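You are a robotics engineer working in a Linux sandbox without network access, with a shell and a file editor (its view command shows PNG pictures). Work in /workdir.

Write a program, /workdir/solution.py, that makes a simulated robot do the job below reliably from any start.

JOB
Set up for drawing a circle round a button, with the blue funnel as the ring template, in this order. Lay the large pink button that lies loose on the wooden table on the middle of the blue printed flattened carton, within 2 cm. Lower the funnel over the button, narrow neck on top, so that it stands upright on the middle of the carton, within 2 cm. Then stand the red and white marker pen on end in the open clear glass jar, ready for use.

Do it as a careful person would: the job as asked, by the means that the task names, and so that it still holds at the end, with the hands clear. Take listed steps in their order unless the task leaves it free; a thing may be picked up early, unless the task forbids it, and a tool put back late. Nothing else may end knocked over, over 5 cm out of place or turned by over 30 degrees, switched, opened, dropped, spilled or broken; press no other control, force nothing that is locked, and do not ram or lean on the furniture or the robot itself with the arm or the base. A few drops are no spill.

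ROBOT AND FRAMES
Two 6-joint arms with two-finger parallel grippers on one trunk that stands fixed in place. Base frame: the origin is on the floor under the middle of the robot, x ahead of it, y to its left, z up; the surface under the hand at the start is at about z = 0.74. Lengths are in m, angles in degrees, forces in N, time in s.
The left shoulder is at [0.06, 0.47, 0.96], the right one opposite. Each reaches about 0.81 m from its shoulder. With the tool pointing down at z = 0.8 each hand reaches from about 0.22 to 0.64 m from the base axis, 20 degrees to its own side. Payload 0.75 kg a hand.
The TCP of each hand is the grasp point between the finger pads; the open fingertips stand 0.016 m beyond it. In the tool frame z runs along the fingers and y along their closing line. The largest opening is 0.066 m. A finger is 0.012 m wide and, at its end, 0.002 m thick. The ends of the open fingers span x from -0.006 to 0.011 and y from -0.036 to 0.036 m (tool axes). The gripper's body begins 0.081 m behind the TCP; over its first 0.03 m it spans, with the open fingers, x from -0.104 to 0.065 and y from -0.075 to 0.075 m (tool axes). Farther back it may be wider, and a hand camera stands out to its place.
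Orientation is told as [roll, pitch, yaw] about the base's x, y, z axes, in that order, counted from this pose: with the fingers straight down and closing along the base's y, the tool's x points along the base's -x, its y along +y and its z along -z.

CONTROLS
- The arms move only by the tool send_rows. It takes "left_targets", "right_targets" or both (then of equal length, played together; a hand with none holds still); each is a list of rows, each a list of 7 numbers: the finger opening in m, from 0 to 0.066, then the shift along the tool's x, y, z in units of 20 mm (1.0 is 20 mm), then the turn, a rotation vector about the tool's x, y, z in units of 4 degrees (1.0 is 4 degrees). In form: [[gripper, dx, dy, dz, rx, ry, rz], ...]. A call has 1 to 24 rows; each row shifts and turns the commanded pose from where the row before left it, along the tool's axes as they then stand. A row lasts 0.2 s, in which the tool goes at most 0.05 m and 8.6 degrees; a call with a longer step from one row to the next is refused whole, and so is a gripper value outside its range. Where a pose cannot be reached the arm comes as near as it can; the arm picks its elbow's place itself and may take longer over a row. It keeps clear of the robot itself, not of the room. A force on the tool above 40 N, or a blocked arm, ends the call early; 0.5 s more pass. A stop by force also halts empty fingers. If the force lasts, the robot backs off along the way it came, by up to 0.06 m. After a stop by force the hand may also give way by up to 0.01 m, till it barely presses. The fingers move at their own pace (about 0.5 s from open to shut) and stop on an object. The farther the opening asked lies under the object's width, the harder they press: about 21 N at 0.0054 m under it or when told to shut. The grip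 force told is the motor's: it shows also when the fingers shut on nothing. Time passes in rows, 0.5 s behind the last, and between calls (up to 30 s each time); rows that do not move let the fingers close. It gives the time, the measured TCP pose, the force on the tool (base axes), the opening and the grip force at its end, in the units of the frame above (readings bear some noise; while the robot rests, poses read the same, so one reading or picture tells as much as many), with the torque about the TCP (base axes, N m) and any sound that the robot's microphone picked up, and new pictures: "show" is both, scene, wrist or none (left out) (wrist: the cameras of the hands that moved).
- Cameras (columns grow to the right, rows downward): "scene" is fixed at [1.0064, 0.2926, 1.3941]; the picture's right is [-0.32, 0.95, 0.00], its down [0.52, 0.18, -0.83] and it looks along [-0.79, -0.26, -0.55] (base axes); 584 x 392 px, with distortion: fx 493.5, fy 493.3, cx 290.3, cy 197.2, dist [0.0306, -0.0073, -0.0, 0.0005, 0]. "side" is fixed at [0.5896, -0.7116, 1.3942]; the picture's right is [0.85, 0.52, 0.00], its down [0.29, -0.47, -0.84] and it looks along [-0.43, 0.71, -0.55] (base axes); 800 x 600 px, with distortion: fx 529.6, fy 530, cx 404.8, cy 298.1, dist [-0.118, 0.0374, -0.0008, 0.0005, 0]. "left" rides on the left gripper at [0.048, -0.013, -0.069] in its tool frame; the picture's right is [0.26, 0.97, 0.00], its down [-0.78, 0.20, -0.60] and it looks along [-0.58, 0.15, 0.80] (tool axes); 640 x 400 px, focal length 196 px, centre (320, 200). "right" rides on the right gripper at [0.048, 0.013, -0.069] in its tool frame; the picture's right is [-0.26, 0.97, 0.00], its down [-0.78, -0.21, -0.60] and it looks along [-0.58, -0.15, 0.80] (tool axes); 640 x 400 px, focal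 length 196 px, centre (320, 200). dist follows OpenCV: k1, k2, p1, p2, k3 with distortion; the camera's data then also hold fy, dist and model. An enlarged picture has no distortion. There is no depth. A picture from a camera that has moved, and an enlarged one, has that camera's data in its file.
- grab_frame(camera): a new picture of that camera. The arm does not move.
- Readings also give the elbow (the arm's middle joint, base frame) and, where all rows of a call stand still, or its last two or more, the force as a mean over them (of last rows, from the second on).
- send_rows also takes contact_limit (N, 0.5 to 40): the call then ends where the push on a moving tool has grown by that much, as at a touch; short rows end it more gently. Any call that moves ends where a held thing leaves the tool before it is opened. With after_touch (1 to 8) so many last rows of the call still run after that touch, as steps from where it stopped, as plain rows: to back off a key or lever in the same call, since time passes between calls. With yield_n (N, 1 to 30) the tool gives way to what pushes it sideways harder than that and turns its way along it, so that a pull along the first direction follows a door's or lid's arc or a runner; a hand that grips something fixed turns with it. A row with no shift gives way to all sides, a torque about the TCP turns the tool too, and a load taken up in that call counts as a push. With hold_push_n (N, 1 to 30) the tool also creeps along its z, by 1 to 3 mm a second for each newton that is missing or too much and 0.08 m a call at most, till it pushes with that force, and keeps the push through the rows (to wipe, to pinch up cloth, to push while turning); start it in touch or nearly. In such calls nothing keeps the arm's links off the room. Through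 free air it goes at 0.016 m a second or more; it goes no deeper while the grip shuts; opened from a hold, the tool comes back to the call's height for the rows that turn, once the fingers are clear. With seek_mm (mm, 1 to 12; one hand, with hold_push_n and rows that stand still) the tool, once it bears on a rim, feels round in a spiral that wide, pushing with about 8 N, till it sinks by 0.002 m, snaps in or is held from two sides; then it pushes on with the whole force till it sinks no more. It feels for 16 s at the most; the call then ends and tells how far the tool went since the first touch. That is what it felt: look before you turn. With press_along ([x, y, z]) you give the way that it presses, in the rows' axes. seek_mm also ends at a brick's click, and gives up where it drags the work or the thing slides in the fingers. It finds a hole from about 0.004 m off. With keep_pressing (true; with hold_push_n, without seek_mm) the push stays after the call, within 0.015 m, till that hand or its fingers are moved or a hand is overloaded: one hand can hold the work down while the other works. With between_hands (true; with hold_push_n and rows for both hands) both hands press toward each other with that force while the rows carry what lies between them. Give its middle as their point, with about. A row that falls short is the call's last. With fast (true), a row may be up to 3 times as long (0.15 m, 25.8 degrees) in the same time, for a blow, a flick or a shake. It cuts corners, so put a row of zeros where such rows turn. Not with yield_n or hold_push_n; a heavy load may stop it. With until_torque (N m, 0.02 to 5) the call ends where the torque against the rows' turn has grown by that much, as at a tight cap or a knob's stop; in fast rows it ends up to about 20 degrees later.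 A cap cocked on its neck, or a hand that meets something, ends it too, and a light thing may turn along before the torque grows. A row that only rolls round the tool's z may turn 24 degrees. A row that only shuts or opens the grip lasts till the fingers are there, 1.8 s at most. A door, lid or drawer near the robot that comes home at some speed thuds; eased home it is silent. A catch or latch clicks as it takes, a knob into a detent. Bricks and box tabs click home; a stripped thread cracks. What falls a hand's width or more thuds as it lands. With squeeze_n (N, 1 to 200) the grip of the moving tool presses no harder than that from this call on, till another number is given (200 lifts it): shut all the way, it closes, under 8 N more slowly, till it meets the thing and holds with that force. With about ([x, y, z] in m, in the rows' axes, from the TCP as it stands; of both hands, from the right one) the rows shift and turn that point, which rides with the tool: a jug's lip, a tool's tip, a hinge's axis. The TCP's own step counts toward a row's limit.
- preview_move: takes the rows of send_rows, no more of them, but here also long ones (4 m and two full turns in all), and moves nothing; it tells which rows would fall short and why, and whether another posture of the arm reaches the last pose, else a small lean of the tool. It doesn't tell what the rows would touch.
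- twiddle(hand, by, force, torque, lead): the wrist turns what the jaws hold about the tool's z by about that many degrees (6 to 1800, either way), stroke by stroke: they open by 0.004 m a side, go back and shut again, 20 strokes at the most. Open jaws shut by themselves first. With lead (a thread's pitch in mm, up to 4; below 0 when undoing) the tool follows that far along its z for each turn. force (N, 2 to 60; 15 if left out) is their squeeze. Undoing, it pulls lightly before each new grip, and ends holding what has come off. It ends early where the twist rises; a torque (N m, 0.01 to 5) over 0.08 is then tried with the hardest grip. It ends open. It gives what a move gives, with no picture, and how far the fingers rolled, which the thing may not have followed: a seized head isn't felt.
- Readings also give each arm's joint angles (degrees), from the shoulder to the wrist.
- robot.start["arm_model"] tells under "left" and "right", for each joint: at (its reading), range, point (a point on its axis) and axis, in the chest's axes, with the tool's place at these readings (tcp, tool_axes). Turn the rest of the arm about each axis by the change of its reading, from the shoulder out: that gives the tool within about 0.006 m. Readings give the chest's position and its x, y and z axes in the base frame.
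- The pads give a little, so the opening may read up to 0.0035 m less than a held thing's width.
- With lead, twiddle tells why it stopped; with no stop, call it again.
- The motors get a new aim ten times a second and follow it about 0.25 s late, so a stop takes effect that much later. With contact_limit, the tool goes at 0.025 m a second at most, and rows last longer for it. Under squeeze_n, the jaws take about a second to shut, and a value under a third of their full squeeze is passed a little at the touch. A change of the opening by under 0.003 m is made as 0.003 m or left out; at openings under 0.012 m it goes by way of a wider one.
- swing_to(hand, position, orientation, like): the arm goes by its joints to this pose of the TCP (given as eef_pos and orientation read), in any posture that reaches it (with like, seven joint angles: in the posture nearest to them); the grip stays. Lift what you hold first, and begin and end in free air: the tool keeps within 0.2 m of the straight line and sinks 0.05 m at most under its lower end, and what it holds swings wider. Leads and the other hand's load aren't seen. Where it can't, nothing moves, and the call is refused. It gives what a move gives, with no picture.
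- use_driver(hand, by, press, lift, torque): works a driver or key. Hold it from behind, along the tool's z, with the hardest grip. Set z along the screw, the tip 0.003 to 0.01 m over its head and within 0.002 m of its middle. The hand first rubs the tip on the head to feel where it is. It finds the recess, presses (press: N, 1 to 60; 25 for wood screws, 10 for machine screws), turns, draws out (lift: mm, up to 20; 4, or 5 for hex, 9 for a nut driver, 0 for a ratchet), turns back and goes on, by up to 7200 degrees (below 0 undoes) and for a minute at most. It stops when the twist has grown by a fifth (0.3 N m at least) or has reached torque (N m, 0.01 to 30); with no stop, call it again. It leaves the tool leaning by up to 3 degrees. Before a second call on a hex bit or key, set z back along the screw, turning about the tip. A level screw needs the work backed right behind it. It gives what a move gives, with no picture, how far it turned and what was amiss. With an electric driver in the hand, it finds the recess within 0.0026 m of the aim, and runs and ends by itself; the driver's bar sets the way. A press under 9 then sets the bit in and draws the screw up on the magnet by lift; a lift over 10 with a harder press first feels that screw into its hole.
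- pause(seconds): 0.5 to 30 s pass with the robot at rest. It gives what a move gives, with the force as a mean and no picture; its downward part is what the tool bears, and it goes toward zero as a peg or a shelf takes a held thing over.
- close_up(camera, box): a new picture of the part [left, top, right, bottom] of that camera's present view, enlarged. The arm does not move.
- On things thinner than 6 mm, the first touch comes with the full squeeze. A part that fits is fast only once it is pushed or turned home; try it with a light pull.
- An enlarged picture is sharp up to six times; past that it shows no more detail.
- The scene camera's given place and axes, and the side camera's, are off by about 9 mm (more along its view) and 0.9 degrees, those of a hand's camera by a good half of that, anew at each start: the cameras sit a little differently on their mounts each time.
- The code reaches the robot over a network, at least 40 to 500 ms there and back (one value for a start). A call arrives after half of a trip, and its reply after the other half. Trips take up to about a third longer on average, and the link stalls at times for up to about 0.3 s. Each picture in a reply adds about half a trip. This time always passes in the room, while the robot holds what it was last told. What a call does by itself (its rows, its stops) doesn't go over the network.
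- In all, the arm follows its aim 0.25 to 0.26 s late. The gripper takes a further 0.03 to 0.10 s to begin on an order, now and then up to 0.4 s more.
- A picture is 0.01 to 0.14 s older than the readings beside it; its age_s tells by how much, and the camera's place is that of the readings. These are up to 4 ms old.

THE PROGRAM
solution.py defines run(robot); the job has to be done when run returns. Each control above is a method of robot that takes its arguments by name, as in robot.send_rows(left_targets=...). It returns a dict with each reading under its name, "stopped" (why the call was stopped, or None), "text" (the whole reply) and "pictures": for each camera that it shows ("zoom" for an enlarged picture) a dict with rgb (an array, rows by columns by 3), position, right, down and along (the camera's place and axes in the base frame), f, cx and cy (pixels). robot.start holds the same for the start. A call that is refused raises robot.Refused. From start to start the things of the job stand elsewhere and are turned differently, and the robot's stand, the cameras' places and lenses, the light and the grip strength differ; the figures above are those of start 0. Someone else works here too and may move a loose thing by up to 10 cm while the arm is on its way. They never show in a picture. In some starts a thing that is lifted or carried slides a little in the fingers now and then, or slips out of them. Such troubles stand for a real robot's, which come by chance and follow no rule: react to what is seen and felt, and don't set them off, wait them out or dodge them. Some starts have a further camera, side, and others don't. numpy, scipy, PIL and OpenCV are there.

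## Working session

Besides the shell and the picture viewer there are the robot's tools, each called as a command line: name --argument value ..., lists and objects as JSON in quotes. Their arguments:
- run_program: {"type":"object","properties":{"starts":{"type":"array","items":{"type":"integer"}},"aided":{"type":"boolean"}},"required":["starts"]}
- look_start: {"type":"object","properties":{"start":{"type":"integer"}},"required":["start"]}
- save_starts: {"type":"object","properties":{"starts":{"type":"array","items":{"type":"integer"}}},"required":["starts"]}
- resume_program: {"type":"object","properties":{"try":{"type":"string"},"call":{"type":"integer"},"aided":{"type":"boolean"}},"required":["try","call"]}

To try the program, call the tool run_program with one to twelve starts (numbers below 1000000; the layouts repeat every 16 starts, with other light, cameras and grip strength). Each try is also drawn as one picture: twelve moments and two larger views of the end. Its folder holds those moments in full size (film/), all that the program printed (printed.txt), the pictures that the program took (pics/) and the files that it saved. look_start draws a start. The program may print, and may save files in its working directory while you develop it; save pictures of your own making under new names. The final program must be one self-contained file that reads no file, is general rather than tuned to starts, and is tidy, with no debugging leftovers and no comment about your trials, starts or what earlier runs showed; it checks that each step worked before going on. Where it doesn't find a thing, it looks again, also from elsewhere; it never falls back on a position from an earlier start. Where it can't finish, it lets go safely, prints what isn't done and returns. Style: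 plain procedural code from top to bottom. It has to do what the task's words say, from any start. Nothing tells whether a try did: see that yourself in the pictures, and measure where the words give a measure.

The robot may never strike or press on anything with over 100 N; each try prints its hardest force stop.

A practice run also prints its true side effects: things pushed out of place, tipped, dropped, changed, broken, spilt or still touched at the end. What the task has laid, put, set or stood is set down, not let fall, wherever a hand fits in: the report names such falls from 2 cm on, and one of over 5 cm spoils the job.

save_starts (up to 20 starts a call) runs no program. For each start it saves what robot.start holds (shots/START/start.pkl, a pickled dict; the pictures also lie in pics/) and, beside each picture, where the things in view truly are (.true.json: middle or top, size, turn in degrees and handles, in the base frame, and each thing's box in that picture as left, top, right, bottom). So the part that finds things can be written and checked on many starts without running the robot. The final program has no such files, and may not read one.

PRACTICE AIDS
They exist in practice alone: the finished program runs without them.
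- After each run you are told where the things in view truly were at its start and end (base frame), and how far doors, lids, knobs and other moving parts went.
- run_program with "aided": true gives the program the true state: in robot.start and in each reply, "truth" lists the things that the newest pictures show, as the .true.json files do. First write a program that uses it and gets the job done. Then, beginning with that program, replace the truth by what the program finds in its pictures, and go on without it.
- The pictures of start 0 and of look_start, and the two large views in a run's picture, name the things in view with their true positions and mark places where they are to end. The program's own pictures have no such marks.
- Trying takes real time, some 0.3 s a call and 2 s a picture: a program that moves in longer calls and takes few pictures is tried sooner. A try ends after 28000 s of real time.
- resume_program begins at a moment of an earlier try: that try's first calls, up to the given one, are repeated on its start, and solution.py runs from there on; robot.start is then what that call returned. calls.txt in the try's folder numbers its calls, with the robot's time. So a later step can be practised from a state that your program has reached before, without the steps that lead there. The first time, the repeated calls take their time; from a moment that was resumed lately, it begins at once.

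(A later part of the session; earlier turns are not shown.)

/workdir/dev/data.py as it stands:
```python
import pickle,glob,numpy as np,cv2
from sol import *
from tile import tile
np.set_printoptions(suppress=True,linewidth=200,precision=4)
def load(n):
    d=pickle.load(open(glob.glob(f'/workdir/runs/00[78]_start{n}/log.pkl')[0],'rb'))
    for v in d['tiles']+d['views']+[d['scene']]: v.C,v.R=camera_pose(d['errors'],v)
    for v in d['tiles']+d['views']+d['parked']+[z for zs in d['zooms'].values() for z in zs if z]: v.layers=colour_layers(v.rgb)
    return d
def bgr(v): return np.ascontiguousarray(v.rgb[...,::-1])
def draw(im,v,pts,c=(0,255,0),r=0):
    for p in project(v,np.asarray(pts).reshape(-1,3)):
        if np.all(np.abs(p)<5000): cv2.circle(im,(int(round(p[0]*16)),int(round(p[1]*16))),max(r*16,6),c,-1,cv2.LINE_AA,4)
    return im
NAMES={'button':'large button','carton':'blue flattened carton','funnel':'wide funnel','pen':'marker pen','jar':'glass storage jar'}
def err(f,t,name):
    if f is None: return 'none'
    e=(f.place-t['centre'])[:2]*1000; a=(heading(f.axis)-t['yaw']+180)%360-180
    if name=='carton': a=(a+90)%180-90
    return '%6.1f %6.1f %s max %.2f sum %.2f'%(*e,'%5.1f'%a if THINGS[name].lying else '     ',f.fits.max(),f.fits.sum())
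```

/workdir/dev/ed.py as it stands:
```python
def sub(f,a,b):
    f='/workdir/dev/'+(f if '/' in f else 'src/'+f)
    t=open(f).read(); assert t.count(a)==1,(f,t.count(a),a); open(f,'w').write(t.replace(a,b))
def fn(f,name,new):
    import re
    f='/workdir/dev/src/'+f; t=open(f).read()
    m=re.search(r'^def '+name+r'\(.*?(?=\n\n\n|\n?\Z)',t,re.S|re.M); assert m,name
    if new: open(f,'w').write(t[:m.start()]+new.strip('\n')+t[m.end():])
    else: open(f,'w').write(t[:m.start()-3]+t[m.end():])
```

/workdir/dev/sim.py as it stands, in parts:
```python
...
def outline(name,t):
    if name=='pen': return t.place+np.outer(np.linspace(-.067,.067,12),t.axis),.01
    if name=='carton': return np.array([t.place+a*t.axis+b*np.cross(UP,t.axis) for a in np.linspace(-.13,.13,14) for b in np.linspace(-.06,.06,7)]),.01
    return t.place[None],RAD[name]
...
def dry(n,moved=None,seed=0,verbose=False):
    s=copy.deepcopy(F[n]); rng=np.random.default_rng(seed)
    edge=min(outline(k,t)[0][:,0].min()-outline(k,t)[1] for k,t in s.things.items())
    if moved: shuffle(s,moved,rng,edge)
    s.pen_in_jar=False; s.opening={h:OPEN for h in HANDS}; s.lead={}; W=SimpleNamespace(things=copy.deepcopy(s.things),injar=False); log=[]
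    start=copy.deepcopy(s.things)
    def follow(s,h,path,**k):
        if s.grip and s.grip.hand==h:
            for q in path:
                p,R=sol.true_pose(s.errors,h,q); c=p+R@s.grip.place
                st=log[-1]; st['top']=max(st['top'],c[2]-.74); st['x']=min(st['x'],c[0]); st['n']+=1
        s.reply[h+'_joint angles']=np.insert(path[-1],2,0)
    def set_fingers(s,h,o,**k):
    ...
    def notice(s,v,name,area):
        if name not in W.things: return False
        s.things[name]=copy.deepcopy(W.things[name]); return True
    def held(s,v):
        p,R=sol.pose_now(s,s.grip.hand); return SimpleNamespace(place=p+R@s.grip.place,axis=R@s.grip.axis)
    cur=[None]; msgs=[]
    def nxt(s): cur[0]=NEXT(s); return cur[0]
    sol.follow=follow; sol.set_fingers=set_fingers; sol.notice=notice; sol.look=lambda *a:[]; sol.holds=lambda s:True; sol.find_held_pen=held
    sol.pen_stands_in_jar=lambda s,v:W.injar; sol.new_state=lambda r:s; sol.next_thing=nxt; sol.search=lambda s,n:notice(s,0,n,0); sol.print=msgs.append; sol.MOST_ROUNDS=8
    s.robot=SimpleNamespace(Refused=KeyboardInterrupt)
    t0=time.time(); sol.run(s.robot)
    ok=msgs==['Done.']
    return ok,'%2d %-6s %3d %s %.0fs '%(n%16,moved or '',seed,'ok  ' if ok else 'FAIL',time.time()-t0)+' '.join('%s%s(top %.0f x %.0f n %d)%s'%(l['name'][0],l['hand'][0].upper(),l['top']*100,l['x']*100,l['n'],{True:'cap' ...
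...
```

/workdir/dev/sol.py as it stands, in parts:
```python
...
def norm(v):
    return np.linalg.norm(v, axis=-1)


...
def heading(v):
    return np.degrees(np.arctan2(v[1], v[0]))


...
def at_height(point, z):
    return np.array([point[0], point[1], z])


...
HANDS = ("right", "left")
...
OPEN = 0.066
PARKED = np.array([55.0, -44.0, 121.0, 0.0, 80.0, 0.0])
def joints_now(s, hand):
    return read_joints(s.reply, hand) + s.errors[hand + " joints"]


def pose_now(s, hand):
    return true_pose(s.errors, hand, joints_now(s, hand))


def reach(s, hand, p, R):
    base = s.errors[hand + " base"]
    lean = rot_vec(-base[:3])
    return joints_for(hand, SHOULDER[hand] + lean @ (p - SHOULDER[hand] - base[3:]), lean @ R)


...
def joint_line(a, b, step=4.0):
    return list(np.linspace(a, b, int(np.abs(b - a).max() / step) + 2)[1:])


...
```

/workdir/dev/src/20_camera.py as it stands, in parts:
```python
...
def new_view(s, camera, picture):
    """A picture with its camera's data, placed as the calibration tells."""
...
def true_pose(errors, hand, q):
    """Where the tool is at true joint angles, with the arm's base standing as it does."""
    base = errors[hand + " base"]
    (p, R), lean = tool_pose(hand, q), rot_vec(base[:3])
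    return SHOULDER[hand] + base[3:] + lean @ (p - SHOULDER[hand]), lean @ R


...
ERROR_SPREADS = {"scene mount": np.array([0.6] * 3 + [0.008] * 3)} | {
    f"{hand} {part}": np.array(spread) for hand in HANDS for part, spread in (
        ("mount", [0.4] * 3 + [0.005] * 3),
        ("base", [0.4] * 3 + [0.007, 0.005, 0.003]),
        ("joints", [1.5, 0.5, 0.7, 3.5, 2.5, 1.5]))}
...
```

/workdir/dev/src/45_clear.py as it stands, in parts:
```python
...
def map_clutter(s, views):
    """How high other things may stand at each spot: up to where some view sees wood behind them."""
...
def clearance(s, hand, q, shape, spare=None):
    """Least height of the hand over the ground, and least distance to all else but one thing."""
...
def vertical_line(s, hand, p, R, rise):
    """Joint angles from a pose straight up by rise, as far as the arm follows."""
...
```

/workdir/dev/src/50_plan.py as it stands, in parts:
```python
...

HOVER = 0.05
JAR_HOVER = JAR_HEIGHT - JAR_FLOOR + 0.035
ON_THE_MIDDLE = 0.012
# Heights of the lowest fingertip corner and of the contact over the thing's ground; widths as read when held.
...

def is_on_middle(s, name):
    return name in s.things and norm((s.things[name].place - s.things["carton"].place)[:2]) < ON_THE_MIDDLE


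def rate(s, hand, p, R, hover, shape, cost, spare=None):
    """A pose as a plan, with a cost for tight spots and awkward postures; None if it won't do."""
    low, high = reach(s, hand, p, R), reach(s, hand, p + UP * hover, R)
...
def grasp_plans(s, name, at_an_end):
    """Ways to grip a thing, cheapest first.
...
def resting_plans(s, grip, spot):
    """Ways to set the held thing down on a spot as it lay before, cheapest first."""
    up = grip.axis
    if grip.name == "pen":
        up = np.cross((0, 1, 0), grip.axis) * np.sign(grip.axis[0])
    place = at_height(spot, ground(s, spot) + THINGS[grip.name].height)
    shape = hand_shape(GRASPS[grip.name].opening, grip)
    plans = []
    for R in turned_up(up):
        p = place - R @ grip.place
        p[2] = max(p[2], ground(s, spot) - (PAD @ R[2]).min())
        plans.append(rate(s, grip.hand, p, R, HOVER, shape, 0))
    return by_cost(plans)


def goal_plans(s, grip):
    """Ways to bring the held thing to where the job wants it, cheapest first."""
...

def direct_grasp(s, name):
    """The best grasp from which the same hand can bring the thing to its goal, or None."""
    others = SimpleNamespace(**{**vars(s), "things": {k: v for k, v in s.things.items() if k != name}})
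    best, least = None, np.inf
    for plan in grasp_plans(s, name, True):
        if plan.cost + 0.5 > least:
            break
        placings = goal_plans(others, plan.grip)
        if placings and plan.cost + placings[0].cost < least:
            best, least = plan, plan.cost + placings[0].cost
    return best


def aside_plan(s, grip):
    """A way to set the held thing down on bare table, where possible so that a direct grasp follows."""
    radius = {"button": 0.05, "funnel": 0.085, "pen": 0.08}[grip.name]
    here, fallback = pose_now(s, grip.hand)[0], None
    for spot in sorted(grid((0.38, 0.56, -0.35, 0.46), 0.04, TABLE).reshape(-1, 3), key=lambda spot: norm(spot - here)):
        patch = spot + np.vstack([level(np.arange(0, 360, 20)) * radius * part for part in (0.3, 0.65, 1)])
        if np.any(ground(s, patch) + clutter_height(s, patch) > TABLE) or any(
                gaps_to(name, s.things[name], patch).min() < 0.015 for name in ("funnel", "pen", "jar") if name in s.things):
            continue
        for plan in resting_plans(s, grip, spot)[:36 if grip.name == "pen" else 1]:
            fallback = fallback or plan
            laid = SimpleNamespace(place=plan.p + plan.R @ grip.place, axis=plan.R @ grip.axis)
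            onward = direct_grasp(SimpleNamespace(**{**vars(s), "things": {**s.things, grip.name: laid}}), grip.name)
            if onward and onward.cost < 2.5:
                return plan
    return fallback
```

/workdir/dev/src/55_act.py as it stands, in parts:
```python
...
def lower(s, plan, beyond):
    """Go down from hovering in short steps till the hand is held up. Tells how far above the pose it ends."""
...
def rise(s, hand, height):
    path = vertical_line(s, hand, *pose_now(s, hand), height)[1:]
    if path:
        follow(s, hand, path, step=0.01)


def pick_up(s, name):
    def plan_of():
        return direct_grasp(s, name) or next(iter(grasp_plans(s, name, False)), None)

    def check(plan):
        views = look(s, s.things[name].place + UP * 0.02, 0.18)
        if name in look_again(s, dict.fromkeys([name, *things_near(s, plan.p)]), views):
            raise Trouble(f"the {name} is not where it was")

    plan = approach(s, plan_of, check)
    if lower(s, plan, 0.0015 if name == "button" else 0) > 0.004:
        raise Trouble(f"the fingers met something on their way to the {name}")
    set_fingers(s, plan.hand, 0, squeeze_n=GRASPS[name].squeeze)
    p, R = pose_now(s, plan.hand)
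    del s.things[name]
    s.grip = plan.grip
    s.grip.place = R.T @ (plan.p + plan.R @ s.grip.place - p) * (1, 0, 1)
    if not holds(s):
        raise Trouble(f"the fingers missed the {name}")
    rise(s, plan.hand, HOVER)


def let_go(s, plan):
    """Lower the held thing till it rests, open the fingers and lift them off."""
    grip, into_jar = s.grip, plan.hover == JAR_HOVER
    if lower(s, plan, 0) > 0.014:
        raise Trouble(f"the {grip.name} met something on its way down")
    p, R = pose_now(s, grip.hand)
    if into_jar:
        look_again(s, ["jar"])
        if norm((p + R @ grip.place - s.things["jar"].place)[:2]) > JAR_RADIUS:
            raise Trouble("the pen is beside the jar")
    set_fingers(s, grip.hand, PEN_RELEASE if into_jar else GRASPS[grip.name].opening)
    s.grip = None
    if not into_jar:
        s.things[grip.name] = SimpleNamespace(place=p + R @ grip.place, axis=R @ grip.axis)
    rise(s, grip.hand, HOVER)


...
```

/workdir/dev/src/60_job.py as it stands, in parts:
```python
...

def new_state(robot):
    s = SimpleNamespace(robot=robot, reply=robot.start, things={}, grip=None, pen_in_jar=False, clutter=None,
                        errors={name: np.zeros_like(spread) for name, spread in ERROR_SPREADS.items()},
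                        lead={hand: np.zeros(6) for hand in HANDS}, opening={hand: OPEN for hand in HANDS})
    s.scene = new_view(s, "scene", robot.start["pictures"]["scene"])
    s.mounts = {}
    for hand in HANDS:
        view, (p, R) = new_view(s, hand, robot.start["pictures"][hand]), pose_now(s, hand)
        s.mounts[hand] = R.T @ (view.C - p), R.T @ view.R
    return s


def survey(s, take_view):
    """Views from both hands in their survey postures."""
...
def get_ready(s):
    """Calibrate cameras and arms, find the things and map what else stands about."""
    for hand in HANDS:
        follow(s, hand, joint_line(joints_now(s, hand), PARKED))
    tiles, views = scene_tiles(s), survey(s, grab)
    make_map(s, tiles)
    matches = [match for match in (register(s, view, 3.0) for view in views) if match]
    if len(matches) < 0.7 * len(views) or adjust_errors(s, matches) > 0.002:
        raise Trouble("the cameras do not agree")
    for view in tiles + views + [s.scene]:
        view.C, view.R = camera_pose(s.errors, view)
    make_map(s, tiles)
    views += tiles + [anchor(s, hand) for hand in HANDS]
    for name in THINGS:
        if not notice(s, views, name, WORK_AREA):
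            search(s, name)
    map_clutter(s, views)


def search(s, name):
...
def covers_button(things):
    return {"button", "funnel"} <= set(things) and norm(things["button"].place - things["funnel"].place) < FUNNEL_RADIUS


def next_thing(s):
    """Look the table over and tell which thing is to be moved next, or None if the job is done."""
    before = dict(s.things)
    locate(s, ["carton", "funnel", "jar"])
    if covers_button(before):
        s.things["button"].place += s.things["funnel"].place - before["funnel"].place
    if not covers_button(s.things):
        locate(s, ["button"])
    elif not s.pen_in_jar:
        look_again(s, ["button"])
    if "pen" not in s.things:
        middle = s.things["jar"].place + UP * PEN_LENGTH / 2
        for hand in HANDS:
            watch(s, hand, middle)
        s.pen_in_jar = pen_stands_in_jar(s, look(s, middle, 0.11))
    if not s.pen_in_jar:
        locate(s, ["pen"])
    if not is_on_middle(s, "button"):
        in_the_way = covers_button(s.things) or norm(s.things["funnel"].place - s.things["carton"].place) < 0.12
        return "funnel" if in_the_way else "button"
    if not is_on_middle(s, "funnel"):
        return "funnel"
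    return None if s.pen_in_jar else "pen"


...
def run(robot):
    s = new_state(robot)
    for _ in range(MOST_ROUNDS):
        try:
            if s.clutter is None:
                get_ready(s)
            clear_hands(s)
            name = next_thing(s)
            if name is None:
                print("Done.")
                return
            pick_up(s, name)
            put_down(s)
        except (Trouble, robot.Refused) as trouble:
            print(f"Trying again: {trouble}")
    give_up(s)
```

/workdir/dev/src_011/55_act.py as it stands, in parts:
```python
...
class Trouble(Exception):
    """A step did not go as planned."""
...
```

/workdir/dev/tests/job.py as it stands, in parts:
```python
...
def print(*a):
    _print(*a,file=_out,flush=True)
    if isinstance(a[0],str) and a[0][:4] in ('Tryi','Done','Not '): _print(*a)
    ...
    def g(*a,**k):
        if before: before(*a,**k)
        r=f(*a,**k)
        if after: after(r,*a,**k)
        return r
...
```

```bash
cd /workdir; awk '/NEXT button/{f=1} /NEXT funnel/{f=0} f' runs/019_start1052/dev.txt | cut -c1-150;  python3 - <<'E'
import pickle,numpy as np
L=pickle.load(open(f'runs/019_start1052/log.pkl','rb'))
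last=None
for i,(n,k,r) in enumerate(L[:200]):
    for o in r.get('truth') or []:
        if o['name']=='large button' and o['centre'][1]<.55 and (o['centre'],o['tilt'])!=last: last=o['centre'],o['tilt']; print(i,last,end='; ')
E
```

```text
 150 #65 NEXT button button 405.8 funnel 439.3
 174 #73 lower right p [ 0.6065 -0.1462  0.7579] az 30 tilt 30 flip 0 cost 1.9
       20:(3.0 4.8 4.9|6) 12:(0.9 3.4 2.0|5) 5:(-0.1 1.3 -1.3|5) -1:(-0.4 -0.3 0.9|8) left -0.6
 185 #80   fingers 0 0.0195 20.8 [ 0.6079 -0.1466  0.7584]
 191 #82   carry 12 top 51 room 45
Trying again: stopped in row 5 (right hand): the held thing left the tool; the commanded pose is now the measured one
 194 #84   fingers 0.038 0.0381 0.1 [ 0.5683 -0.0845  0.8044]
 204 #97   SEARCH button
 204 #110   notice button True [ 0.5249 -0.0807  0.74  ] hd 0 moved -1.0 0.97
 204 #115 NEXT button button 301.0 funnel 439.4
 234 #123 lower right p [ 0.5234 -0.082   0.7579] az 45 tilt 25 flip 0 cost 1.7
       20:(-0.1 -1.1 0.1|6) 12:(-1.0 -2.1 -3.5|5) 5:(-0.8 -2.0 -2.3|6) -2:(0.6 -1.0 0.8|8) left -0.7
 247 #130   fingers 0 0.0195 21.0 [ 0.5254 -0.0834  0.7579]
 252 #132   carry 10 top 50 room 47
Trying again: stopped in row 20 (right hand): the held thing left the tool; the commanded pose is now the measured one
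 259 #134   fingers 0.038 0.0381 0.1 [0.3225 0.136  0.8175]
 270 #147   SEARCH button
 270 #160   notice button True [0.3491 0.1188 0.744 ] hd 0 moved -1.0 1.0
 270 #165 NEXT button button 37.1 funnel 439.4
 299 #173 lower left p [0.3505 0.117  0.76  ] az -45 tilt 0 flip 0 cost 0.6
       20:(1.2 -0.1 0.8|5) 12:(-0.1 1.1 -0.7|6) 5:(-0.6 1.8 -2.4|5) -2:(0.4 -0.6 0.9|6) left -0.6
 312 #180   fingers 0 0.0198 20.8 [0.3512 0.1168 0.759 ]
 314 #181   carry 3 top 50 room 68
 316 #186 lower left p [0.3207 0.134  0.76  ] az -50 tilt 0 flip 0 cost 0.6
       20:(-1.1 1.7 -0.4|5) 12:(-1.1 1.8 0.2|6) 5:(0.4 0.1 -0.1|6) 0:(0.8 -0.1 0.5|6) left 0.5
 329 #193   fingers 0.038 0.0384 0.1 [0.3215 0.1339 0.7605]
0 ([0.606, -0.146, 0.742], 0); 80 ([0.607, -0.146, 0.742], 0); 81 ([0.601, -0.149, 0.78], 1); 82 ([0.601, -0.149, 0.781], 1); 83 ([0.523, -0.082, 0.742], 0); 130 ([0.524, -0.083, 0.742], 0); 131 ([0.521, -0.083, 0.786], 0); 132 ([0.522, -0.083, 0.787], 0); 133 ([0.347, 0.118, 0.745], 0); 181 ([0.345, 0.121, 0.789], 0); 182 ([0.318, 0.133, 0.797], 0); 186 ([0.317, 0.133, 0.797], 0); 187 ([0.319, 0.135, 0.794], 1); 188 ([0.318, 0.136, 0.778], 0); 189 ([0.316, 0.138, 0.766], 0); 190 ([0.316, 0.138, 0.759], 0); 191 ([0.318, 0.136, 0.752], 0); 192 ([0.318, 0.136, 0.747], 0); 193 ([0.318, 0.136, 0.745], 0); 
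```

```bash
cd /workdir/dev; export OMP_NUM_THREADS=1; cp -r src src_019; cat > e1.py <<'E'
from ed import *
fn('45_clear.py','route','''
def even_line(s, hand, a, b):
    """The way between two postures, bent where possible so that the tool's height changes evenly."""
    path = joint_line(a, b, 3.0)
    poses = [true_pose(s.errors, hand, q) for q in [a] + path]
    heights = np.linspace(poses[0][0][2], poses[-1][0][2], len(poses))
    bent = [reach(s, hand, at_height(p, z), R) for (p, R), z in zip(poses[1:], heights[1:])]
    return bent if all(q is not None and np.abs(q - near).max() < 25 for q, near in zip(bent, path)) else path


def route(s, hand, goal, shape):
    """A low way to a posture that keeps clear: straight up, across, and straight down."""
    start = joints_now(s, hand)
    up, down = ([q] + vertical_line(s, hand, *true_pose(s.errors, hand, q), 0.25)[1:] for q in (start, goal))
    ways = [(a + b + 20 * len(via), a, b, via)
            for a in range(0, len(up), 3) for b in range(0, len(down), 3) for via in ([], [PARKED])]
    best, least = None, np.inf
    for cost, a, b, via in sorted(ways, key=lambda way: way[0]):
        if cost >= least:
            break
        corners = [up[a], *via, down[b]]
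        across, room = [q for leg in zip(corners, corners[1:]) for q in even_line(s, hand, *leg)], np.inf
        for q in [up[a]] + across:
            room = min(room, *clearance(s, hand, q, shape))
            if room < 0.004:
                break
        else:
            cost += np.interp(room, (0.004, 0.012, 0.024), (60, 12, 0))
            if cost < least:
                best, least = up[1:a + 1] + across + down[:b][::-1], cost
    return best
''')
sub('50_plan.py','''HOVER = 0.05
''','''HOVER = 0.05
CARRY = 0.035  # so that a thing that slips out does not fall far
''')
sub('50_plan.py','plans.append(rate(s, grip.hand, p, R, HOVER, shape, 0))','plans.append(rate(s, grip.hand, p, R, CARRY, shape, 0))')
fn('50_plan.py','is_on_middle','''
def is_on_middle(s, name):
    """Whether a thing has been set down, not let fall, and rests on the middle of the carton."""
    return (name in s.set_down and {name, "carton"} <= set(s.things)
            and norm((s.things[name].place - s.things["carton"].place)[:2]) < ON_THE_MIDDLE)
''')
sub('55_act.py','''    del s.things[name]
''','''    del s.things[name]
    s.set_down.discard(name)
''')
sub('55_act.py','''        raise Trouble(f"the fingers missed the {name}")
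    rise(s, plan.hand, HOVER)''','''        raise Trouble(f"the fingers missed the {name}")
    rise(s, plan.hand, CARRY)''')
sub('55_act.py','''    if lower(s, plan, 0) > 0.014:
''','''    may_have_slid = 0.024 if grip.name == "funnel" else 0.014
    if lower(s, plan, -0.0015 if grip.name == "button" else 0) > may_have_slid:
''')
sub('55_act.py','''    s.grip = None
    if not into_jar:''','''    s.grip = None
    s.set_down.add(grip.name)
    if not into_jar:''')
sub('60_job.py','''things={}, grip=None, pen_in_jar=False, clutter=None,
''','''things={}, grip=None, set_down=set(), pen_in_jar=False,
                        clutter=None, ''')
sub('60_job.py','''clutter=None,                         errors''','''clutter=None, errors''')
sub('60_job.py','''                print("Done.")''','''                print("Done." if "pen" in s.set_down else "Done, but the pen slipped into the jar.")''')
sub('/workdir/dev/sim.py'[13:].join(['./','']),"s.pen_in_jar=False;","s.pen_in_jar=False; s.set_down=set();")
E
python3 e1.py; python3 build.py; python3 sim.py
```

```text
 0          0 ok   10s bR(top 4 x 42 n 16) fR(top 4 x 26 n 42) pL(top 29 x 26 n 64)cap
 1          0 ok   9s bR(top 4 x 33 n 20) fR(top 4 x 27 n 34) pL(top 19 x 27 n 50) pL(top 24 x 36 n 72)cap
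 2          0 ok   6s bR(top 4 x 39 n 18) fR(top 4 x 32 n 39) pL(top 29 x 34 n 50)cap
 3          0 ok   8s bR(top 4 x 54 n 16) fR(top 4 x 53 n 31) pL(top 4 x 48 n 30) pL(top 27 x 46 n 61)cap
 4          0 ok   9s bR(top 4 x 34 n 16) fR(top 4 x 29 n 46) pL(top 4 x 30 n 28) pL(top 29 x 38 n 57)cap
 5          0 ok   4s bR(top 6 x 36 n 22) fR(top 4 x 36 n 27) pL(top 32 x 34 n 51)plug
 6          0 ok   4s bR(top 4 x 31 n 23) fR(top 4 x 31 n 28) pL(top 26 x 34 n 55)plug
 7          0 ok   7s bR(top 4 x 40 n 17) fR(top 4 x 40 n 32) pL(top 4 x 31 n 14) pL(top 29 x 38 n 51)plug
 8          0 ok   8s bR(top 4 x 36 n 17) fR(top 4 x 29 n 36) pL(top 4 x 31 n 14) pL(top 29 x 38 n 56)plug
 9          0 ok   7s bR(top 4 x 40 n 18) fR(top 4 x 40 n 26) pL(top 27 x 35 n 56)cap
10          0 ok   12s bR(top 4 x 33 n 20) fR(top 4 x 33 n 34) pL(top 10 x 27 n 59) pL(top 27 x 38 n 72)plug
11          0 ok   4s bR(top 4 x 37 n 17) fR(top 4 x 37 n 31) pL(top 30 x 38 n 59)plug
12          0 ok   6s bR(top 4 x 32 n 21) fR(top 4 x 32 n 31) pL(top 27 x 37 n 46)plug
13          0 ok   6s bR(top 4 x 36 n 18) fR(top 4 x 36 n 27) pL(top 4 x 35 n 32) pL(top 27 x 38 n 54)cap
14          0 ok   9s bR(top 4 x 46 n 17) fR(top 4 x 46 n 31) pL(top 35 x 18 n 111) pL(top 29 x 38 n 48)cap
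15          0 ok   7s bR(top 4 x 39 n 18) fR(top 4 x 34 n 35) pL(top 29 x 40 n 57)cap
16 of 16
```

```bash
cd /workdir/dev; export OMP_NUM_THREADS=1; cat > e1.py <<'E'
from ed import *
sub('45_clear.py','a + b + 20 * len(via)','a + b + 50 * len(via)')
sub('45_clear.py','(60, 12, 0)','(80, 12, 0)')
sub('50_plan.py','''                return plan
    return fallback''','''                return plan
    if fallback is None:
        raise Trouble(f"there is no free spot for the {grip.name}")
    return fallback''')
fn('60_job.py','new_state','''
def new_state(robot):
    s = SimpleNamespace(
        robot=robot, reply=robot.start, ready=False, things={}, grip=None, set_down=set(), pen_in_jar=False,
        clutter=np.zeros((1, 1), np.float32), mounts={},
        errors={name: np.zeros_like(spread) for name, spread in ERROR_SPREADS.items()},
        lead={hand: np.zeros(6) for hand in HANDS}, opening={hand: OPEN for hand in HANDS})
    s.scene = new_view(s, "scene", robot.start["pictures"]["scene"])
    for hand in HANDS:
        view, (p, R) = new_view(s, hand, robot.start["pictures"][hand]), pose_now(s, hand)
        s.mounts[hand] = R.T @ (view.C - p), R.T @ view.R
    return s
''')
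sub('60_job.py','''    map_clutter(s, views)
''','''    map_clutter(s, views)
    s.ready = True
''')
sub('60_job.py','if s.clutter is None:','if not s.ready:')
sub('./sim.py',"s.set_down=set();","s.set_down=set(); s.ready=True;")
E
python3 e1.py; python3 build.py job; python3 sim.py | cut -c1-140 | sed -n '2p;11p;15p;17p'
```

```text
 1          0 ok   8s bR(top 4 x 33 n 20) fR(top 4 x 27 n 34) pL(top 19 x 27 n 50) pL(top 24 x 36 n 72)cap
10          0 ok   14s bR(top 4 x 33 n 20) fR(top 4 x 33 n 34) pL(top 10 x 27 n 59) pL(top 27 x 38 n 72)plug
14          0 ok   11s bR(top 4 x 46 n 17) fR(top 4 x 46 n 31) pL(top 25 x 30 n 46) pL(top 29 x 38 n 48)cap
16 of 16
```

```bash
cd /workdir/dev; export OMP_NUM_THREADS=1; cat > g6.py <<'E'
from sim import *
A=sol.aside_plan
def ap(s,g):
    p=A(s,g); h=sol.pose_now(s,g.hand)
    print('  from',h[0].round(2),'az %.0f'%heading(h[1][:,2]),'pen hd %.0f'%heading(h[1]@g.axis),'to',p.p.round(2),'hd %.0f'%heading(p.R@g.axis),'q',sol.joints_now(s,g.hand).round(),p.above.round(),'jar',s.things['jar'].place[:2].round(2)); return p
sol.aside_plan=ap
for n in (17,26,30): print(dry(n)[1])
E
python3 g6.py | cut -c1-220
```

```text
  from [0.26 0.26 0.79] az -51 pen hd 131 to [0.37 0.43 0.76] hd 130 q [ 47.  12. 134.   0.  34.  -1.] [  8.  15. 130.   0.  36. -42.] jar [0.37 0.24]
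  from [0.37 0.43 0.79] az -39 pen hd 130 to [0.37 0.43 0.76] hd 130 q [  8.  15. 130.   0.  36. -42.] [  8.  15. 130.   0.  36. -42.] jar [0.37 0.24]
 1          0 ok   9s bR(top 4 x 33 n 20) fR(top 4 x 27 n 34) pL(top 19 x 27 n 50) pL(top 24 x 36 n 72)cap
  from [0.27 0.4  0.79] az 174 pen hd 154 to [0.38 0.45 0.76] hd -70 q [ 18.   4. 147.   0.  29.  -8.] [  3.  16. 127.  -0.  37. 113.] jar [0.43 0.32]
  from [0.38 0.45 0.79] az 109 pen hd -70 to [0.38 0.45 0.76] hd -70 q [  3.  16. 127.  -0.  37. 113.] [  3.  16. 127.  -0.  37. 113.] jar [0.43 0.32]
10          0 ok   13s bR(top 4 x 33 n 20) fR(top 4 x 33 n 34) pL(top 10 x 27 n 59) pL(top 27 x 38 n 72)plug
  from [0.3  0.27 0.79] az 160 pen hd -8 to [0.38 0.45 0.76] hd 30 q [  41.   15.  129.    0.   36. -148.] [   4.   16.  128.    0.   37. -146.] jar [0.45 0.29]
  from [0.38 0.45 0.79] az -143 pen hd 30 to [0.38 0.45 0.76] hd 30 q [   4.   16.  128.    0.   37. -146.] [   4.   16.  128.    0.   37. -146.] jar [0.45 0.29]
14          0 ok   10s bR(top 4 x 46 n 17) fR(top 4 x 46 n 31) pL(top 25 x 30 n 46) pL(top 29 x 38 n 48)cap
```

run_program --starts '[48,50,52,53,54,55,56,57,58,60,62,65]' --aided true

```text
start 48: the program ran to its end; ended at 350 s after 217 calls; force stops 0; side effects: none; picture: runs/020_start48/film.png
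truly, at the start (base frame, m): large button middle [0.535, -0.19, 0.742], turned -97.0 degrees; blue flattened carton middle [0.429, -0.008, 0.742], turned -172.0 degrees; wide funnel middle [0.268, -0.325, 0.777], turned 14.0 degrees; marker pen middle [0.27, 0.18, 0.749], turned -74.0 degrees; glass storage jar middle [0.367, 0.356, 0.806], turned 85.0 degrees
truly, at the end (base frame, m): large button middle [0.429, -0.009, 0.745], turned -78.0 degrees; blue flattened carton middle [0.429, -0.008, 0.742], turned -172.0 degrees; wide funnel middle [0.428, -0.008, 0.781], turned 29.0 degrees; marker pen middle [0.37, 0.37, 0.812], turned 80.0 degrees; glass storage jar middle [0.367, 0.356, 0.806], turned 85.0 degrees
Done.

start 50: the program ran to its end; ended at 644 s after 334 calls; force stops 0; side effects: none; picture: runs/020_start50/film.png
truly, at the start (base frame, m): large button middle [0.606, -0.117, 0.742], turned -159.0 degrees; blue flattened carton middle [0.383, 0.033, 0.742], turned 174.0 degrees; wide funnel middle [0.313, -0.257, 0.777], turned -166.0 degrees; marker pen middle [0.329, 0.271, 0.749], turned 92.0 degrees; glass storage jar middle [0.499, 0.233, 0.806], turned 93.0 degrees; bag of safety pins middle [0.606, 0.156, 0.747], turned 90.0 degrees; bag of white labels middle [0.629, 0.163, 0.751], turned 90.0 degrees; bag of olive buttons middle [0.682, 0.222, 0.747], turned 90.0 degrees; bag of slate buttons middle [0.692, 0.188, 0.75], turned 90.0 degrees; bag of brass rings middle [0.693, 0.137, 0.748], turned 90.0 degrees
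truly, at the end (base frame, m): large button middle [0.385, 0.035, 0.745], turned -139.0 degrees; blue flattened carton middle [0.383, 0.033, 0.742], turned 174.0 degrees; wide funnel middle [0.384, 0.035, 0.781], turned -140.0 degrees; marker pen middle [0.496, 0.225, 0.812], turned -92.0 degrees; glass storage jar middle [0.499, 0.233, 0.806], turned 93.0 degrees
Trying again: stopped in row 10 (right hand): the held thing left the tool; the commanded pose is now the measured one
Trying again: stopped in row 8 (right hand): the held thing left the tool; the commanded pose is now the measured one
Done.

start 52: the program ran to its end; ended at 522 s after 274 calls; force stops 0; side effects: none; picture: runs/020_start52/film.png
truly, at the start (base frame, m): large button middle [0.537, -0.011, 0.742], turned 56.0 degrees; blue flattened carton middle [0.336, 0.115, 0.742], turned -105.0 degrees; wide funnel middle [0.294, -0.25, 0.777], turned -67.0 degrees; marker pen middle [0.295, 0.44, 0.749], turned 2.0 degrees; glass storage jar middle [0.509, 0.39, 0.806], turned 7.0 degrees
truly, at the end (base frame, m): large button middle [0.336, 0.113, 0.745], turned 81.0 degrees; blue flattened carton middle [0.336, 0.115, 0.742], turned -105.0 degrees; wide funnel middle [0.335, 0.116, 0.781], turned -107.0 degrees; marker pen middle [0.515, 0.377, 0.812], turned 41.0 degrees; glass storage jar middle [0.509, 0.39, 0.806], turned 7.0 degrees
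Done.

start 53: the program ran to its end; ended at 422 s after 222 calls; force stops 0; side effects: none; picture: runs/020_start53/film.png
truly, at the start (base frame, m): large button middle [0.609, -0.109, 0.742], turned -2.0 degrees; blue flattened carton middle [0.361, 0.104, 0.742], turned 171.0 degrees; wide funnel middle [0.451, -0.14, 0.777], turned -29.0 degrees; marker pen middle [0.344, 0.402, 0.749], turned -76.0 degrees; glass storage jar middle [0.489, 0.309, 0.806], turned 178.0 degrees
truly, at the end (base frame, m): large button middle [0.361, 0.102, 0.745], turned 21.0 degrees; blue flattened carton middle [0.361, 0.104, 0.742], turned 171.0 degrees; wide funnel middle [0.361, 0.107, 0.781], turned -4.0 degrees; marker pen middle [0.492, 0.303, 0.812], turned -62.0 degrees; glass storage jar middle [0.489, 0.309, 0.806], turned 178.0 degrees
Done.

start 54: the program ran to its end; ended at 445 s after 227 calls; force stops 0; side effects: none; picture: runs/020_start54/film.png
truly, at the start (base frame, m): large button middle [0.585, -0.118, 0.742], turned 86.0 degrees; blue flattened carton middle [0.309, -0.008, 0.742], turned -118.0 degrees; wide funnel middle [0.341, -0.304, 0.777], turned -167.0 degrees; marker pen middle [0.336, 0.231, 0.749], turned 164.0 degrees; glass storage jar middle [0.472, 0.328, 0.806], turned -37.0 degrees; bag of safety pins middle [0.606, 0.205, 0.747], turned 90.0 degrees; bag of white labels middle [0.629, 0.212, 0.751], turned 90.0 degrees
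truly, at the end (base frame, m): large button middle [0.309, -0.008, 0.745], turned 116.0 degrees; blue flattened carton middle [0.309, -0.008, 0.742], turned -118.0 degrees; wide funnel middle [0.31, -0.008, 0.781], turned -137.0 degrees; marker pen middle [0.478, 0.338, 0.812], turned 53.0 degrees; glass storage jar middle [0.472, 0.328, 0.806], turned -37.0 degrees
Done.

start 55: the program ran to its end; ended at 597 s after 391 calls; force stops 0; side effects: none; picture: runs/020_start55/film.png
truly, at the start (base frame, m): large button middle [0.588, -0.109, 0.742], turned -151.0 degrees; blue flattened carton middle [0.401, 0.04, 0.742], turned -104.0 degrees; wide funnel middle [0.41, -0.249, 0.777], turned 23.0 degrees; marker pen middle [0.313, 0.282, 0.749], turned 25.0 degrees; glass storage jar middle [0.526, 0.291, 0.806], turned -83.0 degrees
truly, at the end (base frame, m): large button middle [0.401, 0.039, 0.745], turned -131.0 degrees; blue flattened carton middle [0.401, 0.038, 0.742], turned -104.0 degrees; wide funnel middle [0.399, 0.04, 0.781], turned 50.0 degrees; marker pen middle [0.524, 0.279, 0.811], turned -39.0 degrees; glass storage jar middle [0.526, 0.291, 0.806], turned -83.0 degrees
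Trying again: stopped in row 19 (right hand): the held thing left the tool; the commanded pose is now the measured one
Trying again: stopped in row 14 (left hand): the held thing left the tool; the commanded pose is now the measured one
Done.

start 56: the program ran to its end; ended at 419 s after 267 calls; force stops 0; side effects: none; picture: runs/020_start56/film.png
truly, at the start (base frame, m): large button middle [0.584, -0.059, 0.742], turned 27.0 degrees; blue flattened carton middle [0.355, 0.089, 0.742], turned -147.0 degrees; wide funnel middle [0.297, -0.169, 0.777], turned 102.0 degrees; marker pen middle [0.307, 0.459, 0.749], turned -51.0 degrees; glass storage jar middle [0.484, 0.284, 0.806], turned -102.0 degrees; bag of safety pins middle [0.606, 0.256, 0.747], turned 90.0 degrees; bag of white labels middle [0.629, 0.263, 0.751], turned 90.0 degrees
truly, at the end (base frame, m): large button middle [0.356, 0.091, 0.745], turned 41.0 degrees; blue flattened carton middle [0.355, 0.089, 0.742], turned -147.0 degrees; wide funnel middle [0.354, 0.089, 0.781], turned 109.0 degrees; marker pen middle [0.489, 0.272, 0.812], turned -37.0 degrees; glass storage jar middle [0.484, 0.284, 0.806], turned -102.0 degrees
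Done.

start 57: the program ran to its end; ended at 419 s after 219 calls; force stops 0; side effects: none; picture: runs/020_start57/film.png
truly, at the start (base frame, m): large button middle [0.579, -0.198, 0.742], turned -4.0 degrees; blue flattened carton middle [0.394, -0.043, 0.742], turned -169.0 degrees; wide funnel middle [0.422, -0.323, 0.777], turned 69.0 degrees; marker pen middle [0.365, 0.208, 0.749], turned 0.0 degrees; glass storage jar middle [0.396, 0.283, 0.806], turned -162.0 degrees
truly, at the end (base frame, m): large button middle [0.394, -0.044, 0.745], turned 16.0 degrees; blue flattened carton middle [0.394, -0.043, 0.742], turned -169.0 degrees; wide funnel middle [0.392, -0.043, 0.781], turned 94.0 degrees; marker pen middle [0.399, 0.296, 0.812], turned 36.0 degrees; glass storage jar middle [0.396, 0.283, 0.806], turned -162.0 degrees
Done.

start 58: the program ran to its end; ended at 434 s after 262 calls; force stops 0; side effects: none; picture: runs/020_start58/film.png
truly, at the start (base frame, m): large button middle [0.547, -0.152, 0.742], turned -159.0 degrees; blue flattened carton middle [0.33, 0.059, 0.742], turned 170.0 degrees; wide funnel middle [0.342, -0.23, 0.777], turned -126.0 degrees; marker pen middle [0.266, 0.403, 0.749], turned 155.0 degrees; glass storage jar middle [0.425, 0.324, 0.806], turned 65.0 degrees; bag of safety pins middle [0.606, 0.155, 0.747], turned 90.0 degrees; bag of white labels middle [0.629, 0.162, 0.751], turned 90.0 degrees
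truly, at the end (base frame, m): large button middle [0.33, 0.058, 0.745], turned -129.0 degrees; blue flattened carton middle [0.33, 0.059, 0.742], turned 170.0 degrees; wide funnel middle [0.33, 0.06, 0.781], turned -101.0 degrees; marker pen middle [0.432, 0.319, 0.811], turned -64.0 degrees; glass storage jar middle [0.425, 0.324, 0.806], turned 65.0 degrees
Done.

start 60: the program ran to its end; ended at 444 s after 215 calls; force stops 0; side effects: none; picture: runs/020_start60/film.png
truly, at the start (base frame, m): large button middle [0.606, -0.146, 0.742], turned 58.0 degrees; blue flattened carton middle [0.317, 0.136, 0.742], turned 0.0 degrees; wide funnel middle [0.451, -0.281, 0.777], turned 8.0 degrees; marker pen middle [0.371, 0.31, 0.749], turned -70.0 degrees; glass storage jar middle [0.539, 0.373, 0.806], turned 40.0 degrees
truly, at the end (base frame, m): large button middle [0.317, 0.133, 0.745], turned 97.0 degrees; blue flattened carton middle [0.318, 0.134, 0.742], turned -1.0 degrees; wide funnel middle [0.317, 0.133, 0.781], turned 89.0 degrees; marker pen middle [0.549, 0.365, 0.812], turned 38.0 degrees; glass storage jar middle [0.539, 0.373, 0.806], turned 40.0 degrees
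Done.

start 62: the program ran to its end; ended at 459 s after 271 calls; force stops 0; side effects: none; picture: runs/020_start62/film.png
truly, at the start (base frame, m): large button middle [0.634, -0.147, 0.742], turned -172.0 degrees; blue flattened carton middle [0.457, -0.004, 0.742], turned -120.0 degrees; wide funnel middle [0.453, -0.264, 0.777], turned -62.0 degrees; marker pen middle [0.299, 0.264, 0.749], turned -9.0 degrees; glass storage jar middle [0.448, 0.292, 0.806], turned 121.0 degrees; bag of safety pins middle [0.606, 0.255, 0.747], turned 90.0 degrees; bag of white labels middle [0.629, 0.262, 0.751], turned 90.0 degrees
truly, at the end (base frame, m): large button middle [0.455, -0.005, 0.745], turned -153.0 degrees; blue flattened carton middle [0.457, -0.004, 0.742], turned -120.0 degrees; wide funnel middle [0.456, -0.003, 0.781], turned -42.0 degrees; marker pen middle [0.454, 0.304, 0.812], turned 91.0 degrees; glass storage jar middle [0.448, 0.292, 0.806], turned 121.0 degrees
Done.

start 65: the program ran to its end; ended at 485 s after 300 calls; force stops 0; side effects: none; picture: runs/020_start65/film.png
truly, at the start (base frame, m): large button middle [0.59, -0.127, 0.742], turned 8.0 degrees; blue flattened carton middle [0.321, 0.015, 0.742], turned 35.0 degrees; wide funnel middle [0.264, -0.257, 0.777], turned -43.0 degrees; marker pen middle [0.259, 0.238, 0.749], turned 117.0 degrees; glass storage jar middle [0.365, 0.242, 0.806], turned -21.0 degrees
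truly, at the end (base frame, m): large button middle [0.319, 0.014, 0.745], turned 37.0 degrees; blue flattened carton middle [0.321, 0.014, 0.742], turned 35.0 degrees; wide funnel middle [0.32, 0.014, 0.781], turned -24.0 degrees; marker pen middle [0.379, 0.248, 0.812], turned -14.0 degrees; glass storage jar middle [0.365, 0.242, 0.806], turned -21.0 degrees
Trying again: no arm can reach the place
Done.
```

```bash
cd /workdir; cd dev; python3 ev.py 020 | cut -c1-300 | head -12; cd ..; awk '/NEXT pen/{f=1} f' runs/020_start65/dev.txt | grep -v "^   *[0-9]*:(" | cut -c1-140; grep -h "carry" runs/020_start*/dev.txt | awk '{print $6"/"$8}' | tr '\n' ' '
```

```text
020_start50   #115..116 t 271..276 wide funnel moved [80. 52.  0.] |  #136 t 311 STOP 9.4s after grip, 10 (right hand): the held thin z 108 |  #184 t 386 STOP 3.4s after grip, 8 (right hand): the held thing z 103
020_start55   #135 t 259 STOP 9.0s after grip, 19 (right hand): the held thin z 110 |  #285 t 451 STOP 7.9s after grip, 14 (left hand): the held thing z 175
 272 #159 NEXT pen button 1.0 funnel 1.9
 294 #167   notice pen True [0.2163 0.1831 0.749 ] hd 130 moved 71.7 [0.84 0.46 0.55]
Trying again: no arm can reach the place
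 307 #180   notice button False None  moved -1.0 None
 307 #185 NEXT pen button 1.5 funnel 1.8
 327 #192 lower right p [0.2499 0.143  0.7589] az 115 tilt 30 flip 0 cost 5.5
 340 #200   fingers 0 0.0157 32.7 [0.2493 0.1439 0.7571]
 342 #201   ASIDE right p [ 0.5488 -0.0801  0.7579] az 100 tilt 30 flip 0 cost 1.9
 350 #202   carry 19 top 92 room 16
 358 #208   notice jar True [0.3703 0.2419 0.74  ] hd 0 moved 0.9 [0.27 0.   0.  ]
 358 #208   notice carton True [0.3259 0.0138 0.744 ] hd 34 moved 0.0 [0.43 0.11 0.25]
 358 #212   held pen [ 0. -0. -0.] turn -0.0 [0.65 0.49 0.75]
 358 #212   ASIDE right p [ 0.5487 -0.0801  0.7579] az 100 tilt 30 flip 0 cost 1.7
 358 #212 lower right p [ 0.5487 -0.0801  0.7579] az 100 tilt 30 flip 0 cost 1.7
 373 #219   fingers 0.038 0.0387 0.5 [ 0.5485 -0.0783  0.7574]
 388 #233   notice button False None  moved -1.0 None
 388 #238 NEXT pen button 2.1 funnel 1.6
 409 #246   anchor left z 0.81 [0. 0. 0.] [0. 0. 0.]
 409 #246   notice jar True [0.3694 0.2441 0.74  ] hd 0 moved 2.1 [0.01 0.26 0.  ]
 409 #246 lower left p [0.5303 0.0296 0.7574] az -80 tilt 50 flip 0 cost 1.0
 420 #253   fingers 0 0.0182 32.9 [0.5313 0.0291 0.7569]
 425 #255   carry 41 top 227 room 24
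 435 #265   held pen [ 0. -0. -0.] turn 0.0 [0.79 0.57 0.27]
 435 #265 lower left p [0.3757 0.2444 0.8721] az 20 tilt 40 flip 1 cost 3.7
 458 #279   fingers 0.029 0.0291 0.1 [0.3754 0.2445 0.871 ]
 471 #293   notice button False None  moved -1.0 None
   in jar [0.384  0.2495 0.8115] axis [ 0.0052 -0.0017  1.    ] [0.96 0.98 0.47]
 482 #300 NEXT None button 1.7 funnel 0.9
Done.
35/148 36/30 198/24 35/106 35/101 35/91 227/29 168/37 36/58 35/62 35/22 227/24 58/24 35/92 256/27 36/44 35/68 198/6 35/92 35/89 35/125 35/22 227/26 198/10 35/74 35/88 35/32 227/25 35/82 35/126 169/5 35/60 36/80 93/25 183/26 35/38 35/54 198/23 37/77 35/128 234/25 227/26 36/47 36/35 92/16 227/24 
```

```bash
cd /workdir/dev; export OMP_NUM_THREADS=1; cat > sim3.py <<'E'
"""things moved by up to 10 cm, right up to the base plate; only draws that come near something are run"""
from sim import *
import sim
SH=sim.shuffle
def near(s,name,rng,edge):
    p0=s.things[name].place.copy()
    for _ in range(30):
        s.things[name].place=p0.copy(); SH(s,name,rng,.17); a,r=outline(name,s.things[name])
        gap=min([a[:,0].min()-r-.17]+[norm((a[:,None]-outline(k,o)[0])[...,:2]).min()-r-outline(k,o)[1] for k,o in s.things.items() if k!=name and k!='carton' and name!='carton'])
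        if gap<.03: return
sim.shuffle=near
from multiprocessing import Pool
jobs=[(n,m,k*100+n) for k in range(int(sys.argv[2])) for m in sys.argv[1].split(',') for n in range(16,32)]
with Pool(2) as P: R=P.starmap(dry,jobs,1)
for ok,t in R:
    if not ok: print(t.split('(')[0][:24],t[t.index('['):])
print(sum(ok for ok,t in R),'of',len(R))
E
nohup python3 sim3.py pen,jar,funnel,button,carton 2 > s3.txt 2>&1 &
sleep 575; cat s3.txt | cut -c1-230
```

```text
 0 pen     16 FAIL 15s b ['Trying again: no arm can reach the place', 'Not done: the pen is not in the jar.'] carton 0.423 -0.007 button 0.530 -0.188 funnel 0.263 -0.325 pen 0.204 0.154 jar 0.359 0.356 hd -74
 5 funnel  21 FAIL 2s  e ['Trying again: no arm can reach the place', 'Not done: the button is not on the middle of the carton; the funnel is not over the button; the pen is not in the jar.'] carton 0.358 0.104 button 0.607 -0.107
 1 pen    117 FAIL 7s bR ['Trying again: no arm can reach the place', 'Not done: the pen is not in the jar.'] carton 0.328 0.013 button 0.597 -0.131 funnel 0.268 -0.261 pen 0.217 0.199 jar 0.372 0.241 hd 116
 5 funnel 121 FAIL 2s  e ['Trying again: no arm can reach the place', 'Not done: the button is not on the middle of the carton; the funnel is not over the button; the pen is not in the jar.'] carton 0.358 0.104 button 0.607 -0.107
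156 of 160
```

```bash
cd /workdir/dev; for i in $(seq 55); do pgrep -f sim3.py >/dev/null || break; sleep 10; done; cat s3.txt | cut -c1-230 | head -30
```

```text
 0 pen     16 FAIL 15s b ['Trying again: no arm can reach the place', 'Not done: the pen is not in the jar.'] carton 0.423 -0.007 button 0.530 -0.188 funnel 0.263 -0.325 pen 0.204 0.154 jar 0.359 0.356 hd -74
 5 funnel  21 FAIL 2s  e ['Trying again: no arm can reach the place', 'Not done: the button is not on the middle of the carton; the funnel is not over the button; the pen is not in the jar.'] carton 0.358 0.104 button 0.607 -0.107
 1 pen    117 FAIL 7s bR ['Trying again: no arm can reach the place', 'Not done: the pen is not in the jar.'] carton 0.328 0.013 button 0.597 -0.131 funnel 0.268 -0.261 pen 0.217 0.199 jar 0.372 0.241 hd 116
 5 funnel 121 FAIL 2s  e ['Trying again: no arm can reach the place', 'Not done: the button is not on the middle of the carton; the funnel is not over the button; the pen is not in the jar.'] carton 0.358 0.104 button 0.607 -0.107
156 of 160
```

```bash
cd /workdir/dev; export OMP_NUM_THREADS=1; cat > e1.py <<'E'
from ed import *
sub('50_plan.py','''def direct_grasp(s, name):
    """The best grasp from which the same hand can bring the thing to its goal, or None."""
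    others = SimpleNamespace(**{**vars(s), "things": {k: v for k, v in s.things.items() if k != name}})
    best, least = None, np.inf
''','''def imagine(s, name, pose):
    """The state with one thing in another pose or, with None, out of the way."""
    things = {key: thing for key, thing in {**s.things, name: pose}.items() if thing}
    return SimpleNamespace(**{**vars(s), "things": things})


def direct_grasp(s, name):
    """The best grasp from which the same hand can bring the thing to its goal, or None."""
    best, least = None, np.inf
''')
sub('50_plan.py','goal_plans(others, plan.grip)','goal_plans(imagine(s, name, None), plan.grip)')
sub('50_plan.py','''    here, fallback = pose_now(s, grip.hand)[0], None
''','''    here, fallback = pose_now(s, grip.hand)[0], None
    due = "button" if grip.name == "funnel" and not is_on_middle(s, "button") else grip.name
''')
sub('50_plan.py','''direct_grasp(SimpleNamespace(**{**vars(s), "things": {**s.things, grip.name: laid}}), grip.name)''','''direct_grasp(imagine(s, grip.name, laid), due)''')
sub('60_job.py','''        in_the_way = covers_button(s.things) or norm(s.things["funnel"].place - s.things["carton"].place) < 0.12
        return "funnel" if in_the_way else "button"
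''','''        return "funnel" if funnel_is_in_the_way(s) else "button"
''')
sub('60_job.py','''def next_thing(s):''','''def funnel_is_in_the_way(s):
    """Whether the funnel has to be moved before the button can be laid."""
    if covers_button(s.things) or norm(s.things["funnel"].place - s.things["carton"].place) < 0.12:
        return True
    return not grasp_plans(s, "button", False) and bool(grasp_plans(imagine(s, "funnel", None), "button", False))


def next_thing(s):''')
E
python3 e1.py; python3 build.py; cat > g7.py <<'E'
import sys; sys.argv=['x','pen','0']
exec(open('sim3.py').read().split('from multiprocessing')[0])
for j in ((21,'funnel',21),(21,'funnel',121),(16,None,0),(17,None,0)): print(dry(*j)[1][:250])
# funnel standing on the carton's middle / over the button from the start
import sim
for where in ('carton','button'):
    def put(s,name,rng,edge): s.things['funnel'].place=s.things[where].place.copy()
    sim.shuffle=put
    for n in (16,18,22): print(where,dry(n,'funnel',0)[1][:250])
E
python3 g7.py
```

```text
 5 funnel  21 ok   7s fR(top 4 x 46 n 19) bR(top 4 x 36 n 19) fR(top 4 x 36 n 29) pL(top 32 x 34 n 51)plug
 5 funnel 121 ok   7s fR(top 4 x 42 n 18) bR(top 7 x 36 n 25) fR(top 4 x 36 n 27) pL(top 32 x 34 n 51)plug
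 0          0 ok   8s bR(top 4 x 42 n 16) fR(top 4 x 26 n 42) pL(top 29 x 26 n 64)cap
 1          0 ok   7s bR(top 4 x 33 n 20) fR(top 4 x 27 n 34) pL(top 19 x 27 n 50) pL(top 24 x 36 n 72)cap
carton  0 funnel   0 ok   9s fR(top 4 x 42 n 26) bR(top 4 x 42 n 17) fR(top 4 x 42 n 26) pL(top 29 x 26 n 64)cap
carton  2 funnel   0 ok   15s fL(top 18 x 39 n 53) bR(top 4 x 39 n 18) fL(top 18 x 39 n 53) pL(top 29 x 34 n 50)cap
carton  6 funnel   0 ok   7s fR(top 4 x 31 n 16) bR(top 13 x 31 n 38) fR(top 4 x 31 n 16) pL(top 26 x 34 n 55)plug
button  0 funnel   0 ok   10s fR(top 3 x 53 n 14) bR(top 4 x 42 n 31) fR(top 4 x 42 n 20) pL(top 29 x 26 n 64)cap
button  2 funnel   0 ok   8s fR(top 4 x 42 n 31) bR(top 7 x 39 n 21) fR(top 4 x 39 n 24) pL(top 29 x 34 n 50)cap
button  6 funnel   0 ok   8s fR(top 3 x 46 n 26) bR(top 13 x 31 n 38) fR(top 4 x 31 n 16) pL(top 26 x 34 n 55)plug
```

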